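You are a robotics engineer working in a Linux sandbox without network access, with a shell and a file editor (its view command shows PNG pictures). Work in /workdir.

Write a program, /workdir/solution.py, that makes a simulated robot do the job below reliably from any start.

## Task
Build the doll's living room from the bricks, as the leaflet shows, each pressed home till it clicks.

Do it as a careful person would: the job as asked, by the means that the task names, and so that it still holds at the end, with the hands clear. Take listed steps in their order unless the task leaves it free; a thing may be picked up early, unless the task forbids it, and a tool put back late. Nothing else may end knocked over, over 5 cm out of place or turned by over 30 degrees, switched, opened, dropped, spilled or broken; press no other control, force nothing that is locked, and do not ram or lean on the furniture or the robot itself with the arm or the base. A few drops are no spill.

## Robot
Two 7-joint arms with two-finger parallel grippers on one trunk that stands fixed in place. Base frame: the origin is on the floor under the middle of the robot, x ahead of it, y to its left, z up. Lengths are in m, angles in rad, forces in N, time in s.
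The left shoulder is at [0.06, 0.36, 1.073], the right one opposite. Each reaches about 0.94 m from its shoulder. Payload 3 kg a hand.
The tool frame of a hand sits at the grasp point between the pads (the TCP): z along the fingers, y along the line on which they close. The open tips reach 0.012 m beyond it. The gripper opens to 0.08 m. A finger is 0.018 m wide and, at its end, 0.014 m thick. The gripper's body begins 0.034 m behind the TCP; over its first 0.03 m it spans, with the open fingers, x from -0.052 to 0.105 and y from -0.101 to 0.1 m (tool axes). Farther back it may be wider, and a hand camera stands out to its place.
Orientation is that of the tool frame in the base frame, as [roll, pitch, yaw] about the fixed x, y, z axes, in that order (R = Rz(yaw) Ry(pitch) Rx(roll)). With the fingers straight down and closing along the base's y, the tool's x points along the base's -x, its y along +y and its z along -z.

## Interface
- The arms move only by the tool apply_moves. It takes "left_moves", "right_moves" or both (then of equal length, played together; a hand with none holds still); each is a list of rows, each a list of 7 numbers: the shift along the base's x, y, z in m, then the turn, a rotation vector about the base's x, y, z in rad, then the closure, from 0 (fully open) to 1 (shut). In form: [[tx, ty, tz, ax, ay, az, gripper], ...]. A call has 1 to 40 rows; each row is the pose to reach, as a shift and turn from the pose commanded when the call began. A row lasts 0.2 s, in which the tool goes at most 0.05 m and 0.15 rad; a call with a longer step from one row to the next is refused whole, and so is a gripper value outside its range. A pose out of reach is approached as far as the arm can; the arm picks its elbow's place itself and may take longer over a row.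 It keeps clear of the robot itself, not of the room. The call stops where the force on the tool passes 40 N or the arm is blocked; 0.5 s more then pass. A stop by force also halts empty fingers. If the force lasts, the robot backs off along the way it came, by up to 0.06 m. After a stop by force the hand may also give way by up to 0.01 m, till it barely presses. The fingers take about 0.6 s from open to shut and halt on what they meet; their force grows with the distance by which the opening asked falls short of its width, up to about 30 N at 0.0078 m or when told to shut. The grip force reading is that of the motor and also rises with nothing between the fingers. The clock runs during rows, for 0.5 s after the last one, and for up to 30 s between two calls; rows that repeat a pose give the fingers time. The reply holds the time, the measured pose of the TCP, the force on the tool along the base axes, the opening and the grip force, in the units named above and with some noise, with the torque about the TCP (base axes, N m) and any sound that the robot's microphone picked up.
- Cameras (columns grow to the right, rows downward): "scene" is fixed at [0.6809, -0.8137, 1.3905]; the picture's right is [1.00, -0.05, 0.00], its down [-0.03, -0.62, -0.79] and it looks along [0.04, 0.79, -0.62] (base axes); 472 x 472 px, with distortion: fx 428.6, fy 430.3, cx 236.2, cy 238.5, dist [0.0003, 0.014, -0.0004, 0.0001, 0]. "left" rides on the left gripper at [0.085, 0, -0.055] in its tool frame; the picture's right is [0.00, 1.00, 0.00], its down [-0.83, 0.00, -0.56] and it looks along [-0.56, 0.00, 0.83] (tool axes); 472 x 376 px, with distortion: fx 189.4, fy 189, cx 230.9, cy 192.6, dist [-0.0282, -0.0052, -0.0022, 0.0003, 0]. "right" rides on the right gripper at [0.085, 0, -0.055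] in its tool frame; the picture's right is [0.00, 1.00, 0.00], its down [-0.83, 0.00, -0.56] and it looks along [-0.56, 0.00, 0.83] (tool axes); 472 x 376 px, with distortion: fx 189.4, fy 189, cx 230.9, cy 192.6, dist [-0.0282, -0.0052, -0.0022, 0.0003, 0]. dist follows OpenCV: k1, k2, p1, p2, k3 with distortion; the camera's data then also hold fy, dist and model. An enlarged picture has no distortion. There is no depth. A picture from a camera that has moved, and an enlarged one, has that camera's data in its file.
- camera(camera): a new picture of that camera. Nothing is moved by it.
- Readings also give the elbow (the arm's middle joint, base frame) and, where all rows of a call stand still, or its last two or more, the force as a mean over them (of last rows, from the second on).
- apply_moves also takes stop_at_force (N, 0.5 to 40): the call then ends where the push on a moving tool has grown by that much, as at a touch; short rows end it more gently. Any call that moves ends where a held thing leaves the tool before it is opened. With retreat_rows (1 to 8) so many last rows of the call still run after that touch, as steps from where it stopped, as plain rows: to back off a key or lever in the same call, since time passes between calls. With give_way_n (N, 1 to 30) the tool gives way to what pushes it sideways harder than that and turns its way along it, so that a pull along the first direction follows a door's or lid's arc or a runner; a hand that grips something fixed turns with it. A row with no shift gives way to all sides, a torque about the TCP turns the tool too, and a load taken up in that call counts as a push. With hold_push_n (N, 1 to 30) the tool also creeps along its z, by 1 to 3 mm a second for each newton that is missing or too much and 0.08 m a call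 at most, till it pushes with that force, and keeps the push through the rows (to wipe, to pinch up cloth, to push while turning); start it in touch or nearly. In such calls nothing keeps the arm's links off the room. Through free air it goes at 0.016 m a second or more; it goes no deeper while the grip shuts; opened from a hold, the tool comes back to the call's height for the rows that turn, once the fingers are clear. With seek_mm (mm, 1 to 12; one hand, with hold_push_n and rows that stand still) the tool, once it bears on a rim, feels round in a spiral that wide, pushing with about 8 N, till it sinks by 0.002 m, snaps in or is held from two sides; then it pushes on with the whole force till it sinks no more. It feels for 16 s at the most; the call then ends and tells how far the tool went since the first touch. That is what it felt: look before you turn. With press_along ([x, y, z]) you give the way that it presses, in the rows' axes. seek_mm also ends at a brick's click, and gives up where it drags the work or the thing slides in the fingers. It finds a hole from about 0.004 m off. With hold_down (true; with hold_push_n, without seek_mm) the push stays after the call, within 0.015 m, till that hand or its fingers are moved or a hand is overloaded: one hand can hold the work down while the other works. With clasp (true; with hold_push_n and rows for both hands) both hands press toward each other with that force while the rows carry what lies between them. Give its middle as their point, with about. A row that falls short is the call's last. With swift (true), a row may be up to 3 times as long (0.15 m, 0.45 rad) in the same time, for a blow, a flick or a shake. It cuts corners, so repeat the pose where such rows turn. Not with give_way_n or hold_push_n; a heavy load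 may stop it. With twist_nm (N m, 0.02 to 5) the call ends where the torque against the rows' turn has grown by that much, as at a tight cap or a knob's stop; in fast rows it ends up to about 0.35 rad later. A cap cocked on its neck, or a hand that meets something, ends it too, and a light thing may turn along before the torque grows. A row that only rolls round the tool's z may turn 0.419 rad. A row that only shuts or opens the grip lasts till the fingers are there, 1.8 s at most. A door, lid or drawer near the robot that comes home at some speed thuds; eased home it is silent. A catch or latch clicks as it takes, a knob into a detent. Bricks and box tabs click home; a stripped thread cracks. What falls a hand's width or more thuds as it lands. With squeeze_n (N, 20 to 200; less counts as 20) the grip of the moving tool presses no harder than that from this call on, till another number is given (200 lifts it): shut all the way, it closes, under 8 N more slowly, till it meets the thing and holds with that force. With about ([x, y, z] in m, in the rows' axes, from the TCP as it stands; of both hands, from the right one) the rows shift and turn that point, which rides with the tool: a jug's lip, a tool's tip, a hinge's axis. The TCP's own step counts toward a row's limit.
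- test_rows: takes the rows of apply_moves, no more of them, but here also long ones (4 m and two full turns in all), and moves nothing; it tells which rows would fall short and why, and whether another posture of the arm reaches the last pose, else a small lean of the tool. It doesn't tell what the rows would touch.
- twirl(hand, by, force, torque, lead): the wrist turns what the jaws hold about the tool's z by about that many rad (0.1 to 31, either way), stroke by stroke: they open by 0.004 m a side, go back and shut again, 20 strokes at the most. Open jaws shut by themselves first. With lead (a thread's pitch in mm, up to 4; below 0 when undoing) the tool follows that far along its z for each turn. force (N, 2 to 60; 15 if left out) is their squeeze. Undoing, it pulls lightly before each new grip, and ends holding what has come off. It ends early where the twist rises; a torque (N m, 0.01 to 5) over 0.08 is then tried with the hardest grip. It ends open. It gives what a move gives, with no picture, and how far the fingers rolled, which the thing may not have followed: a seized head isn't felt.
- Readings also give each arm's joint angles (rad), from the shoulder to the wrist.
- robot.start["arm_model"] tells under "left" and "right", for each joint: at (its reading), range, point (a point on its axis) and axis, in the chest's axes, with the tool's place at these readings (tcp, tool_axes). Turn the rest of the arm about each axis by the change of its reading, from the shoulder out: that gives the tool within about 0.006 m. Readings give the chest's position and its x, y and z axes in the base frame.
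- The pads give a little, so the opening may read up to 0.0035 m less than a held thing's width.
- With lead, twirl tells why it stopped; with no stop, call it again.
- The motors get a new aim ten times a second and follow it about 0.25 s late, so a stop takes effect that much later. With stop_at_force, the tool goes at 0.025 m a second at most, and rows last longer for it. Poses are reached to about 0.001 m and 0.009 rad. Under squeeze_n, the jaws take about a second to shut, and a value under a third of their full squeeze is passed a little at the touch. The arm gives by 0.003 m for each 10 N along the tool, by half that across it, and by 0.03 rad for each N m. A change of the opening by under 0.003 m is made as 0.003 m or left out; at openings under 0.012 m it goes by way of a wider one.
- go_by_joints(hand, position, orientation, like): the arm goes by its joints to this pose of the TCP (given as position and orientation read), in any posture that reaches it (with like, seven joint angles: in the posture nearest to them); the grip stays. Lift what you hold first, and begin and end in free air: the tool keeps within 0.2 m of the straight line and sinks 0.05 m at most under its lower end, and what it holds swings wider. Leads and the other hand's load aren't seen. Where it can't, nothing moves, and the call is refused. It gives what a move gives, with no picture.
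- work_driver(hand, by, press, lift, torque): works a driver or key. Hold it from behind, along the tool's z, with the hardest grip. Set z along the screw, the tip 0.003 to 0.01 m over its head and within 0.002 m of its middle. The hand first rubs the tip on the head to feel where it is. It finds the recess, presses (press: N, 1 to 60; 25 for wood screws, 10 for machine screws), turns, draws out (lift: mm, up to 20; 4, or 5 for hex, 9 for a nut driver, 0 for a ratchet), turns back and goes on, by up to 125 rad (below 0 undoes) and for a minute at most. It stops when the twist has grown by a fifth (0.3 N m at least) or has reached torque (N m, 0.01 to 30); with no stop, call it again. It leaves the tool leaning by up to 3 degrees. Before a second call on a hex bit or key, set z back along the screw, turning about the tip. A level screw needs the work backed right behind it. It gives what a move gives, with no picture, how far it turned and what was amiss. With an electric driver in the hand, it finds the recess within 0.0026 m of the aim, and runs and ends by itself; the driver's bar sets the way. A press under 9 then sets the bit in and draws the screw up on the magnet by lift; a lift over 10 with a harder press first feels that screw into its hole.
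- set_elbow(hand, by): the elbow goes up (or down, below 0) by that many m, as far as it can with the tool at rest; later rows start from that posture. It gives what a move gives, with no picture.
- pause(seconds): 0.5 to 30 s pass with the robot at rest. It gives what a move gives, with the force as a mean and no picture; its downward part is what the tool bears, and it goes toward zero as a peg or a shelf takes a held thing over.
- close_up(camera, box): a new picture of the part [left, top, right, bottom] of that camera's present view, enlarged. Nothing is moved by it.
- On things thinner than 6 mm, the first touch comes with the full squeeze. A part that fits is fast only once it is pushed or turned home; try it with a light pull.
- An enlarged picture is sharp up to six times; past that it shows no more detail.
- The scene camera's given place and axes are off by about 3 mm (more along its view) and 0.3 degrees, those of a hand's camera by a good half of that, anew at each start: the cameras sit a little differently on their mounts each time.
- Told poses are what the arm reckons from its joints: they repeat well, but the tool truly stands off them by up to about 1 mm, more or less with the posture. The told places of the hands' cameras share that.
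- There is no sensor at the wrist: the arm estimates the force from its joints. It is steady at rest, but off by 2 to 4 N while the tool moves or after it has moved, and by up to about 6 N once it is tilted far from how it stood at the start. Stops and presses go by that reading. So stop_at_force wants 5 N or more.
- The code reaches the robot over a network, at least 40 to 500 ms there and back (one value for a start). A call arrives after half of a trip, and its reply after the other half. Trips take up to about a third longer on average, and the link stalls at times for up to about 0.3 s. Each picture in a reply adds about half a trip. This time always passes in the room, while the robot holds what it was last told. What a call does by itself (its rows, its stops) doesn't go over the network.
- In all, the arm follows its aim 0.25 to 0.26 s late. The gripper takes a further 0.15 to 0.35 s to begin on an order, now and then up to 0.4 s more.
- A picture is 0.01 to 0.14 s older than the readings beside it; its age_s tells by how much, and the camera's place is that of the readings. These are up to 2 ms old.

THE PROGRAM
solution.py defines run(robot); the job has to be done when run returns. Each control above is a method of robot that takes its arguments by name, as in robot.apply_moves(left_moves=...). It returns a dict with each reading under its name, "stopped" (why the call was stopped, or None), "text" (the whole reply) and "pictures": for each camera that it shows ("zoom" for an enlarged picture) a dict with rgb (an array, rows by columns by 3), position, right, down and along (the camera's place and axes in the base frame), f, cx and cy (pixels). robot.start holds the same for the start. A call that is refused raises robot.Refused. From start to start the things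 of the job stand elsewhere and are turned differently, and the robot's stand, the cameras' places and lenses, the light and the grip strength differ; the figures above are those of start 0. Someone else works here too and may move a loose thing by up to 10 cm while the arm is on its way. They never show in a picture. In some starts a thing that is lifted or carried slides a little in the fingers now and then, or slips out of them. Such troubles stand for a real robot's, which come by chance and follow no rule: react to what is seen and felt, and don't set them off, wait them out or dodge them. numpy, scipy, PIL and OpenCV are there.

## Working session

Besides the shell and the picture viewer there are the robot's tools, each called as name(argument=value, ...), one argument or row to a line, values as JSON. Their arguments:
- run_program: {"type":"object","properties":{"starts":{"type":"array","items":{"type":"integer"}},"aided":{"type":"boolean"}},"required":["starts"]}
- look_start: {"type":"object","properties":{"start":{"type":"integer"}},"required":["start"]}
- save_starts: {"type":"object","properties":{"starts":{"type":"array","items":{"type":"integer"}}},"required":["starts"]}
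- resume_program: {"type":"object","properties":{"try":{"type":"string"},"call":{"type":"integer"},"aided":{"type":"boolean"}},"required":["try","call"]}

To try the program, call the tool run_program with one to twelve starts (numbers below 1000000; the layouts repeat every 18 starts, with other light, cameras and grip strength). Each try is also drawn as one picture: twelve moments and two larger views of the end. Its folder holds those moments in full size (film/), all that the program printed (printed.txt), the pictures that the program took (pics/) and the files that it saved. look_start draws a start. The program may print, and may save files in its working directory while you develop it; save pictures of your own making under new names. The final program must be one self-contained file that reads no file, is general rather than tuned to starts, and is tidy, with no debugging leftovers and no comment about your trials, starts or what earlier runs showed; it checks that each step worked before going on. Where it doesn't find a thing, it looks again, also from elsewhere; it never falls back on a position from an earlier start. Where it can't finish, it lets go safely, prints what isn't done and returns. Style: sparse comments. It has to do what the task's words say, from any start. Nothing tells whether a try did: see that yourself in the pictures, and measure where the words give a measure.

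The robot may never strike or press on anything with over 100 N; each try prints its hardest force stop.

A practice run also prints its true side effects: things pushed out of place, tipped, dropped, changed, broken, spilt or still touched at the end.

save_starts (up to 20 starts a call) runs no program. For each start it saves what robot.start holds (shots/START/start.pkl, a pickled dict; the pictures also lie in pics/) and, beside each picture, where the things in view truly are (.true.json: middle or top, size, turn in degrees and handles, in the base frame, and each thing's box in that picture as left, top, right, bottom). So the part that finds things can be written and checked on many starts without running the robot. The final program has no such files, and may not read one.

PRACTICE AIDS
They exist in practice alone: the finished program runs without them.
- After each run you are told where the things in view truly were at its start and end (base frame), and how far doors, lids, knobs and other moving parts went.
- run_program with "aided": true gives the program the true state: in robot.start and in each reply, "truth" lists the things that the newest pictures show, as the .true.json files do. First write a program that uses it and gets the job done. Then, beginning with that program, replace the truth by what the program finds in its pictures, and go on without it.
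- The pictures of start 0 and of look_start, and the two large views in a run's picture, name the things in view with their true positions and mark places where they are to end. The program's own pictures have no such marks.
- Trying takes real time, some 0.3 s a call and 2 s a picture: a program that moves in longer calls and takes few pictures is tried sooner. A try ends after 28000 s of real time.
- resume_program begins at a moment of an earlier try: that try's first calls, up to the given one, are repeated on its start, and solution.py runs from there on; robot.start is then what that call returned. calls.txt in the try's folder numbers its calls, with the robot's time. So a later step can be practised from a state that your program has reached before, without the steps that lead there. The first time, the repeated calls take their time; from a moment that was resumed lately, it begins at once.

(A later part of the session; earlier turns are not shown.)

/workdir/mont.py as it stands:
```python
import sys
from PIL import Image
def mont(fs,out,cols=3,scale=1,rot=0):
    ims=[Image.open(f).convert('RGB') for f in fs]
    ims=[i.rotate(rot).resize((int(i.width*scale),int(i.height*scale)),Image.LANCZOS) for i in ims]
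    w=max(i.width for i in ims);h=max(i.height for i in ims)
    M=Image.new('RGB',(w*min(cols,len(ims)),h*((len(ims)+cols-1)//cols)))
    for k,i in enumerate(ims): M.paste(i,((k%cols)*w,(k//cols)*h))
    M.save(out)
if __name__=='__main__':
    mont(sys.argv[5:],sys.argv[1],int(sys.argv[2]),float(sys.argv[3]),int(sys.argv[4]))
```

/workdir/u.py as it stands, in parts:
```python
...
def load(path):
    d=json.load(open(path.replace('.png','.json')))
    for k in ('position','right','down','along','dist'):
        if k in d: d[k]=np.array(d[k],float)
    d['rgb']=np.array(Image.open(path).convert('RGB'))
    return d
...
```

```bash
cd /workdir && python3 mont.py v/a.png 3 1 0 runs/004_start11/pics/00[1-6]_zoom.png; cat runs/006_start11/printed.txt | cut -c1-260 | head -70
```

```text
3.2 right [0.7852, -0.117, 0.8187] [3.141, 0.0, 3.04] F [-2.8, -0.1, 0.6] M [-0.04, -0.37, 0.01] o 0.06 0.1 q4 1.148 None []
5.4 right [0.7454, -0.1169, 0.8069] [3.141, -0.001, 3.032] F [-2.4, 1.5, 1.6] M [-0.09, -0.23, 0.08] o 0.06 0.1 q4 1.407 None []
7.1 right [0.7449, -0.1167, 0.7652] [-3.14, -0.002, 3.04] F [-1.0, -0.4, -1.7] M [0.18, -0.15, -0.01] o 0.06 0.0 q4 1.375 None []
9.2 right [0.7449, -0.1168, 0.7656] [-3.14, 0.0, 3.033] F [-1.0, -1.0, -1.3] M [0.19, -0.14, -0.05] o 0.0467 38.2 q4 1.375 None []
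10.6 right [0.7451, -0.1166, 0.8053] [-3.142, 0.003, 3.042] F [-2.0, -1.3, 0.0] M [0.12, -0.23, -0.08] o 0.0467 38.1 q4 1.412 None []
12.5 right [0.7164, -0.0168, 0.7914] [3.138, 0.002, 3.067] F [-1.1, -0.2, -1.0] M [0.11, -0.08, 0.0] o 0.0467 37.6 q4 1.314 None []
13.9 right [0.717, -0.017, 0.7779] [3.14, 0.0, 3.075] F [-3.0, -0.4, 1.0] M [0.1, -0.32, 0.1] o 0.0467 38.7 q4 1.295 None []
15.6 right [0.7171, -0.0171, 0.7768] [3.14, 0.0, 3.075] F [-2.6, -0.2, 1.1] M [0.07, -0.32, 0.12] o 0.0467 38.4 q4 1.295 None []
16.9 right [0.7172, -0.0169, 0.7758] [3.14, 0.0, 3.075] F [-2.5, -0.5, 1.1] M [0.1, -0.33, 0.2] o 0.0467 37.0 q4 1.293 None []
18.3 right [0.7172, -0.0169, 0.7752] [3.14, 0.0, 3.075] F [-2.5, -0.5, 2.8] M [0.09, -0.39, 0.18] o 0.0467 38.4 q4 1.292 None []
19.6 right [0.7172, -0.0169, 0.7751] [3.14, 0.0, 3.075] F [-3.5, -1.2, 5.3] M [0.07, -0.38, 0.17] o 0.0467 37.4 q4 1.292 None []
21.0 right [0.7173, -0.0168, 0.775] [3.14, 0.0, 3.075] F [-4.4, -1.6, 7.1] M [0.06, -0.37, 0.16] o 0.0467 38.5 q4 1.29 None []
22.3 right [0.7173, -0.0168, 0.775] [3.14, 0.0, 3.075] F [-4.2, -1.5, 7.0] M [0.07, -0.36, 0.19] o 0.0467 38.2 q4 1.29 None []
23.6 right [0.7175, -0.0167, 0.7749] [3.14, 0.0, 3.075] F [-5.0, -1.8, 8.7] M [0.06, -0.34, 0.18] o 0.0467 38.1 q4 1.288 None []
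24.9 right [0.7177, -0.0166, 0.7748] [3.14, 0.0, 3.075] F [-5.5, -2.1, 10.8] M [0.04, -0.31, 0.18] o 0.0467 37.8 q4 1.286 None []
26.3 right [0.7179, -0.0164, 0.7748] [3.14, 0.0, 3.075] F [-6.1, -2.3, 12.5] M [0.02, -0.3, 0.17] o 0.0467 38.4 q4 1.285 None []
27.6 right [0.7179, -0.0164, 0.7748] [3.14, 0.002, 3.075] F [-5.5, -2.9, 13.8] M [0.02, -0.32, 0.18] o 0.0467 37.2 q4 1.286 None []
28.9 right [0.718, -0.0164, 0.7747] [3.14, 0.002, 3.075] F [-6.3, -3.4, 15.5] M [0.03, -0.3, 0.18] o 0.0467 37.9 q4 1.286 None []
30.3 right [0.7179, -0.0164, 0.7728] [3.14, 0.002, 3.075] F [-6.0, -3.4, 15.0] M [0.03, -0.35, 0.22] o 0.0467 38.0 q4 1.285 None []
31.6 right [0.7179, -0.0164, 0.7727] [3.14, 0.003, 3.075] F [-6.7, -3.7, 16.4] M [-0.01, -0.32, 0.21] o 0.0467 38.7 q4 1.283 None []
32.9 right [0.7181, -0.0161, 0.7718] [3.141, 0.0, 3.075] F [-6.7, -4.3, 20.1] M [-0.37, 0.11, 0.11] o 0.0467 37.9 q4 1.278 None ['heard: click']
34.2 right [0.7183, -0.016, 0.7718] [3.141, 0.002, 3.075] F [-1.5, 0.6, 15.6] M [-0.06, -0.23, 0.17] o 0.0467 38.1 q4 1.278 None []
35.6 right [0.7186, -0.016, 0.7717] [-3.142, 0.003, 3.074] F [-5.2, -1.9, 15.3] M [-0.13, -0.22, 0.01] o 0.0467 37.6 q4 1.278 None []
38.5 right [0.7185, -0.0163, 0.7718] [3.14, 0.003, 3.075] F [-2.3, 0.0, 1.6] M [-0.09, -0.23, 0.05] o 0.0598 0.1 q4 1.283 None []
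39.6 right [0.7172, -0.0169, 0.8008] [3.14, -0.005, 3.075] F [-3.5, -0.9, 0.1] M [-0.02, -0.32, -0.18] o 0.0598 0.0 q4 1.307 None []
```

View /workdir/v/a.png

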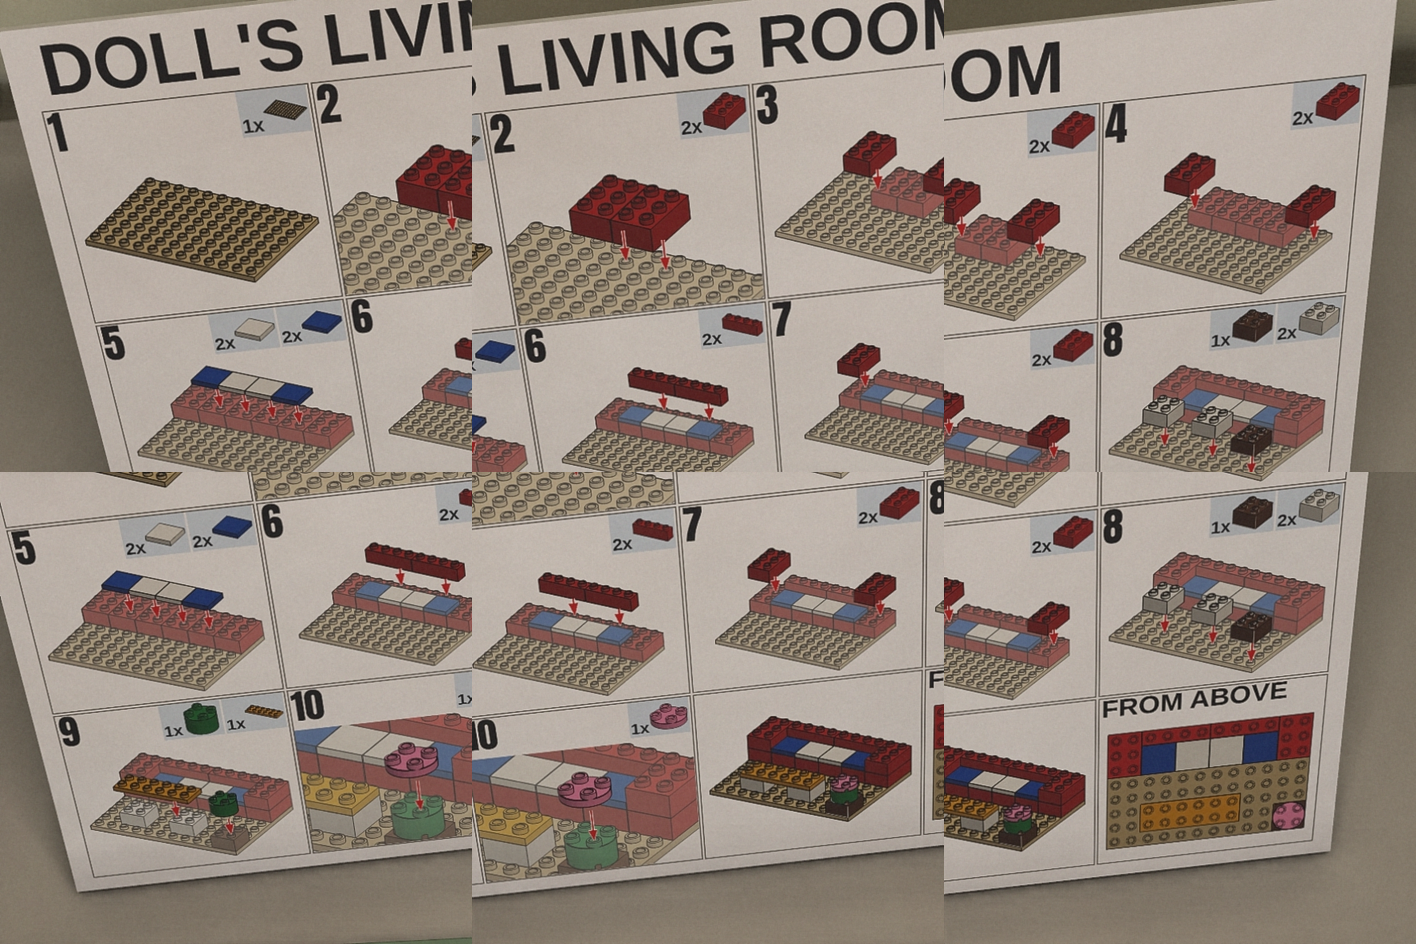

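```bash
cd /workdir && python3 - <<'EOF'
import pickle,numpy as np
for i in range(18):
    s=pickle.load(open(f'shots/{i}/start.pkl','rb'))
    if i==0: print([k for k in s], s['arm_model']['left'], s['text'][-600:])
    print(i,s['chest position'],s['left_position'],s['right_position'],s['left_orientation'],s['right_orientation'])
EOF
```

```text
['stopped', 'text', 'time_s', 'left_position', 'left_orientation', 'left_contact_force', 'left_moment', 'left_opening', 'left_grasp_force', 'left_joint angles', 'left_elbow', 'right_position', 'right_orientation', 'right_contact_force', 'right_moment', 'right_opening', 'right_grasp_force', 'right_joint angles', 'right_elbow', 'chest position', 'chest axes', 'pictures', 'arm_model'] {'at': [0.19792, 0.31678, 0.09023, 1.78844, -0.03124, 1.04004, 0.3002], 'range': [[-2.86234, 2.86234], [-1.72788, 1.72788], [-2.86234, 2.86234], [0.10472, 3.03687], [-2.86234, 2.86234], [-0.57596, 3.12414], [-3.64774, 2.07694]], 'point': [[0.06, 0.36, 0.0], [0.06, 0.36, 0.0], [0.1565, 0.3406, 0.3003], [0.2316, 0.318, 0.2747], [0.5883, 0.2103, 0.1506], [0.5883, 0.2103, 0.1506], [0.6722, 0.1843, 0.0434]], 'axis': [[0.0, 0.0, -1.0], [0.1967, 0.9805, 0.0], [-0.3054, 0.0613, -0.9503], [0.2799, 0.9596, -0.0281], [-0.8228, 0.2548, 0.5081], [0.2952, 0.9554, -0.0012], [0.0024, 0.0005, 1.0]], 'slides': [False, False, False, False, False, False, False], 'tcp': [0.6719, 0.1842, -0.0566], 'tool_axes': [[-1.0, -0.0005, 0.0024], [-0.0005, 1.0, -0.0005], [-0.0024, -0.0005, -1.0]]} orce: [0.0, 0.0, 0.0]
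left_moment: [0.0, 0.0, 0.0]
left_opening: 0.0799
left_grasp_force: 0.0
left_joint angles: [0.197, 0.316, 0.091, 1.789, -0.031, 1.04, 0.3]
left_elbow: [0.2321, 0.3181, 1.3479]
right_position: [0.4736, -0.2603, 1.0361]
right_orientation: [-3.141, 0.0, 3.142]
right_contact_force: [0.0, 0.0, 0.0]
right_moment: [0.0, 0.0, 0.0]
right_opening: 0.0799
right_grasp_force: 0.1
right_joint angles: [0.124, -0.328, 0.11, 2.515, 0.044, 0.953, 0.202]
right_elbow: [0.035, -0.354, 1.3991]
chest position: [0.0001, -0.0, 1.073]
chest axes: [[1.0, 0.0, 0.0], [0.0, 1.0, 0.0], [0.0, 0.0, 1.0]]
0 [0.0001, -0.0, 1.073] [0.672, 0.1841, 1.0164] [0.4736, -0.2603, 1.0361] [3.141, -0.002, 3.141] [-3.141, 0.0, 3.142]
1 [0.0, -0.0, 1.073] [0.5513, 0.1588, 1.0553] [0.4753, -0.2426, 1.0386] [3.141, 0.0, 3.142] [3.141, 0.0, 3.14]
2 [-0.0001, -0.0, 1.0729] [0.614, 0.2179, 1.0735] [0.6151, -0.3097, 1.013] [3.142, 0.0, 3.14] [3.141, 0.0, 3.142]
3 [0.0003, -0.0001, 1.0729] [0.3852, 0.6253, 1.006] [0.475, -0.2307, 0.9984] [-3.142, 0.0, -3.141] [3.141, 0.002, 3.142]
4 [-0.0, 0.0001, 1.0729] [0.5015, 0.1145, 1.0599] [0.4806, -0.2631, 1.0117] [3.142, 0.0, -3.141] [3.142, 0.0, -3.141]
5 [0.0, 0.0, 1.073] [0.5604, 0.0957, 1.0871] [0.5084, -0.3123, 1.0217] [3.142, 0.0, 3.142] [-3.142, 0.0, -3.141]
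6 [-0.0002, -0.0001, 1.0731] [0.4946, 0.1842, 1.0181] [0.5622, -0.2594, 1.0586] [3.142, 0.0, -3.142] [-3.142, 0.002, 3.14]
7 [-0.0001, -0.0, 1.0731] [0.5738, 0.158, 1.0498] [0.4943, -0.2773, 1.0506] [3.142, 0.0, 3.141] [3.141, 0.0, 3.142]
8 [0.0001, -0.0001, 1.0731] [0.506, 0.2298, 1.0567] [0.5525, -0.3163, 1.0739] [-3.141, 0.0, -3.14] [3.142, 0.0, -3.141]
9 [-0.0001, -0.0001, 1.073] [0.4048, 0.5993, 1.0099] [0.5736, -0.3172, 0.9818] [-3.142, -0.002, 3.141] [3.142, 0.0, -3.141]
10 [-0.0001, 0.0002, 1.073] [0.6201, 0.1896, 1.081] [0.5286, -0.3062, 1.0069] [3.141, 0.0, -3.141] [3.141, -0.004, 3.141]
11 [-0.0, 0.0, 1.0729] [0.6176, 0.2382, 1.0131] [0.599, -0.2668, 1.0634] [3.141, 0.0, 3.142] [-3.138, 0.0, 3.14]
12 [0.0002, 0.0001, 1.0729] [0.6131, 0.2369, 1.0728] [0.607, -0.1926, 1.0594] [-3.141, 0.0, -3.142] [-3.14, 0.002, -3.14]
13 [0.0002, 0.0, 1.073] [0.512, 0.1521, 1.088] [0.6369, -0.2815, 1.0367] [3.142, 0.0, -3.141] [3.141, 0.0, -3.141]
14 [-0.0001, 0.0001, 1.0729] [0.5773, 0.2688, 1.0444] [0.5217, -0.2579, 1.027] [-3.141, 0.0, -3.14] [-3.141, 0.0, 3.142]
15 [0.0, -0.0001, 1.0732] [0.5672, 0.1544, 0.9981] [0.4498, -0.2763, 1.0795] [-3.142, 0.0, 3.141] [-3.141, 0.0, 3.141]
16 [0.0001, -0.0001, 1.073] [0.5768, 0.1818, 1.0478] [0.5113, -0.2841, 0.9911] [-3.142, 0.0, -3.14] [3.141, 0.0, -3.141]
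17 [0.0002, 0.0001, 1.073] [0.5465, 0.1956, 1.0519] [0.5274, -0.1897, 1.0853] [3.141, 0.0, -3.141] [3.142, 0.0, -3.141]
```

```bash
cd /workdir && cat runs/005_start11/printed.txt | cut -c1-330 | head -40; tail -32 runs/005_start11/solution.py
```

```text
[0.8, 0.0, 0.78] left hand would fall short: row 1 (row 1: the arm is stretched; short by 0.026 m and 0.105 rad; no clear posture reaches the last pose from here; it does with the tool turned by [-0.367, -0.367, 0.0] rad about the base axes) ['stopped', 'text', 'left hand would fall short', 'pictures']
[0.8, 0.0, 0.78] left hand would fall short: row 1 (row 1: the arm is stretched; short by 0.027 m and 0.105 rad; no clear posture reaches the last pose from here; it does with the tool turned by [-0.367, -0.367, 0.0] rad about the base axes) ['stopped', 'text', 'left hand would fall short', 'pictures']
[0.77, 0.0, 0.78] every row is in reach ['stopped', 'text', 'every row is in reach', 'pictures']
[0.898, 0.411, 0.77] left hand would fall short: row 1 (row 1: the arm is stretched; short by 0.05 m and 0.0 rad; no clear posture reaches the last pose from here) ['stopped', 'text', 'left hand would fall short', 'pictures']
[0.898, 0.411, 0.77] every row is in reach ['stopped', 'text', 'every row is in reach', 'pictures']
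2.8 left [0.6603, 0.1001, 0.9302] [3.14, -0.002, 3.142] F [-1.3, 1.1, 0.3] M [-0.06, -0.3, -0.05] o 0.08 0.0 q4 1.784 None []
6.3 right [0.6599, -0.1194, 0.9003] [3.14, 0.002, -1.566] F [-2.7, -1.2, 2.2] M [0.12, -0.29, -0.08] o 0.08 0.1 q4 1.829 None []
10.2 left [0.6599, 0.1005, 0.9302] [-3.14, -0.005, 1.564] F [-0.3, 2.3, 0.3] M [-0.13, -0.1, -0.03] o 0.08 0.0 q4 1.78 None []
12.4 left [0.6601, 0.0998, 0.9302] [-3.138, 0.002, 1.574] F [-0.7, 1.8, -0.7] M [-0.15, -0.1, -0.07] o 0.0316 0.1 q4 1.78 None []
14.8 left [0.66, 0.0998, 0.9302] [3.136, 0.003, 1.574] F [-1.3, 1.8, -1.1] M [-0.14, -0.13, -0.05] o 0.0 29.6 q4 1.789 None []
19.0 right [0.6002, -0.2496, 1.0001] [3.141, 0.0, 3.138] F [-1.8, -0.8, 0.7] M [0.11, -0.19, -0.12] o 0.08 0.1 q4 2.149 None []
22.5 left [0.7297, 0.0527, 0.7988] [-3.138, 0.002, -3.14] F [0.2, 2.2, -1.1] M [-0.14, 0.03, 0.02] o 0.0 29.9 q4 1.346 None []
24.9 left [0.7301, 0.0531, 0.7689] [-3.14, 0.003, 3.14] F [0.0, 0.9, -0.1] M [-0.16, -0.01, 0.01] o 0.0 30.2 q4 1.319 stopped in row 2 (left hand): the force on the tool changed by as much as was asked; the commanded pose now lies on the row's line, as far along as the tool got ["stopped in row 2 (left hand): the force on the to
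27.6 left [0.7122, 0.0532, 0.7685] [-3.14, 0.002, 3.14] F [1.4, 1.8, 6.0] M [0.01, -0.1, 0.01] o 0.0 29.3 q4 1.419 None []
28.9 left [0.7093, 0.0534, 0.8644] [-3.14, -0.004, 3.14] F [-0.7, 1.5, 0.1] M [-0.16, -0.09, 0.01] o 0.0 29.7 q4 1.477 None []
        if g is not None: self.g[h]=g
        self.s=self.r.apply_moves(**{h+'_moves':self.rows(h,pos,R,self.g[h],step,hold)},**kw)
        self.show(h); return self.s
    def rel(self,h,rows,**kw):
        self.s=self.r.apply_moves(**{h+'_moves':rows},**kw); self.g[h]=rows[-1][6]; self.show(h); return self.s
    def show(self,h):
        s=self.s
        known=('time_s','left_','right_','chest','left joints','right joints')
        extra=[l for l in s['text'].split('\n') if not l.startswith(known)]
        print(s['time_s'],h,s[h+'_position'],s[h+'_orientation'],'F',s[h+'_contact_force'],'M',s[h+'_moment'],'o',s[h+'_opening'],s[h+'_grasp_force'],'q4',s[h+'_joint angles'][3],s['stopped'],extra)
def run(robot):
    x=X(robot)
    for tgt,R in [([0.80,0.0,0.78],rz(90)*DOWN),([0.80,0.0,0.78],rz(-90)*DOWN),([0.77,0.0,0.78],rz(-90)*DOWN),([0.898,0.411,0.77],DOWN),([0.898,0.411,0.77],ry(-20)*DOWN)]:
        d=np.array(tgt)-x.pos('left'); w=(R*x.rot('left').inv()).as_rotvec()
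        r=robot.test_rows(left_moves=[[float(v) for v in list(d)+list(w)+[0]]]); print(tgt,r['text'], [k for k in r])
    x.go('left',[0.66,0.10,0.93],rz(0)*DOWN)
    x.go('right',[0.66,-0.12,0.90],rz(90)*DOWN)
    robot.camera(camera='right')
    x.go('left',[0.66,0.10,0.93],rz(-90)*DOWN)
    robot.camera(camera='right')
    x.go('left',[0.66,0.10,0.93],rz(-90)*DOWN,g=0.6,hold=4)
    robot.camera(camera='right')
    robot.camera(camera='left')
    x.go('left',[0.66,0.10,0.93],rz(-90)*DOWN,g=1,hold=4)
    robot.camera(camera='right')
    robot.camera(camera='left')
    x.go('right',[0.60,-0.25,1.0],rz(0)*DOWN)
    x.go('left',[0.73,0.053,0.80],DOWN)
    x.go('left',[0.73,0.053,0.75],DOWN,stop_at_force=6)
    x.rel('left',[[-0.002*k,0,0,0,0,0,1] for k in range(1,11)],hold_push_n=6)
    x.go('left',x.pos('left')+[0,0,0.1],DOWN)
    robot.camera(camera='left')
```

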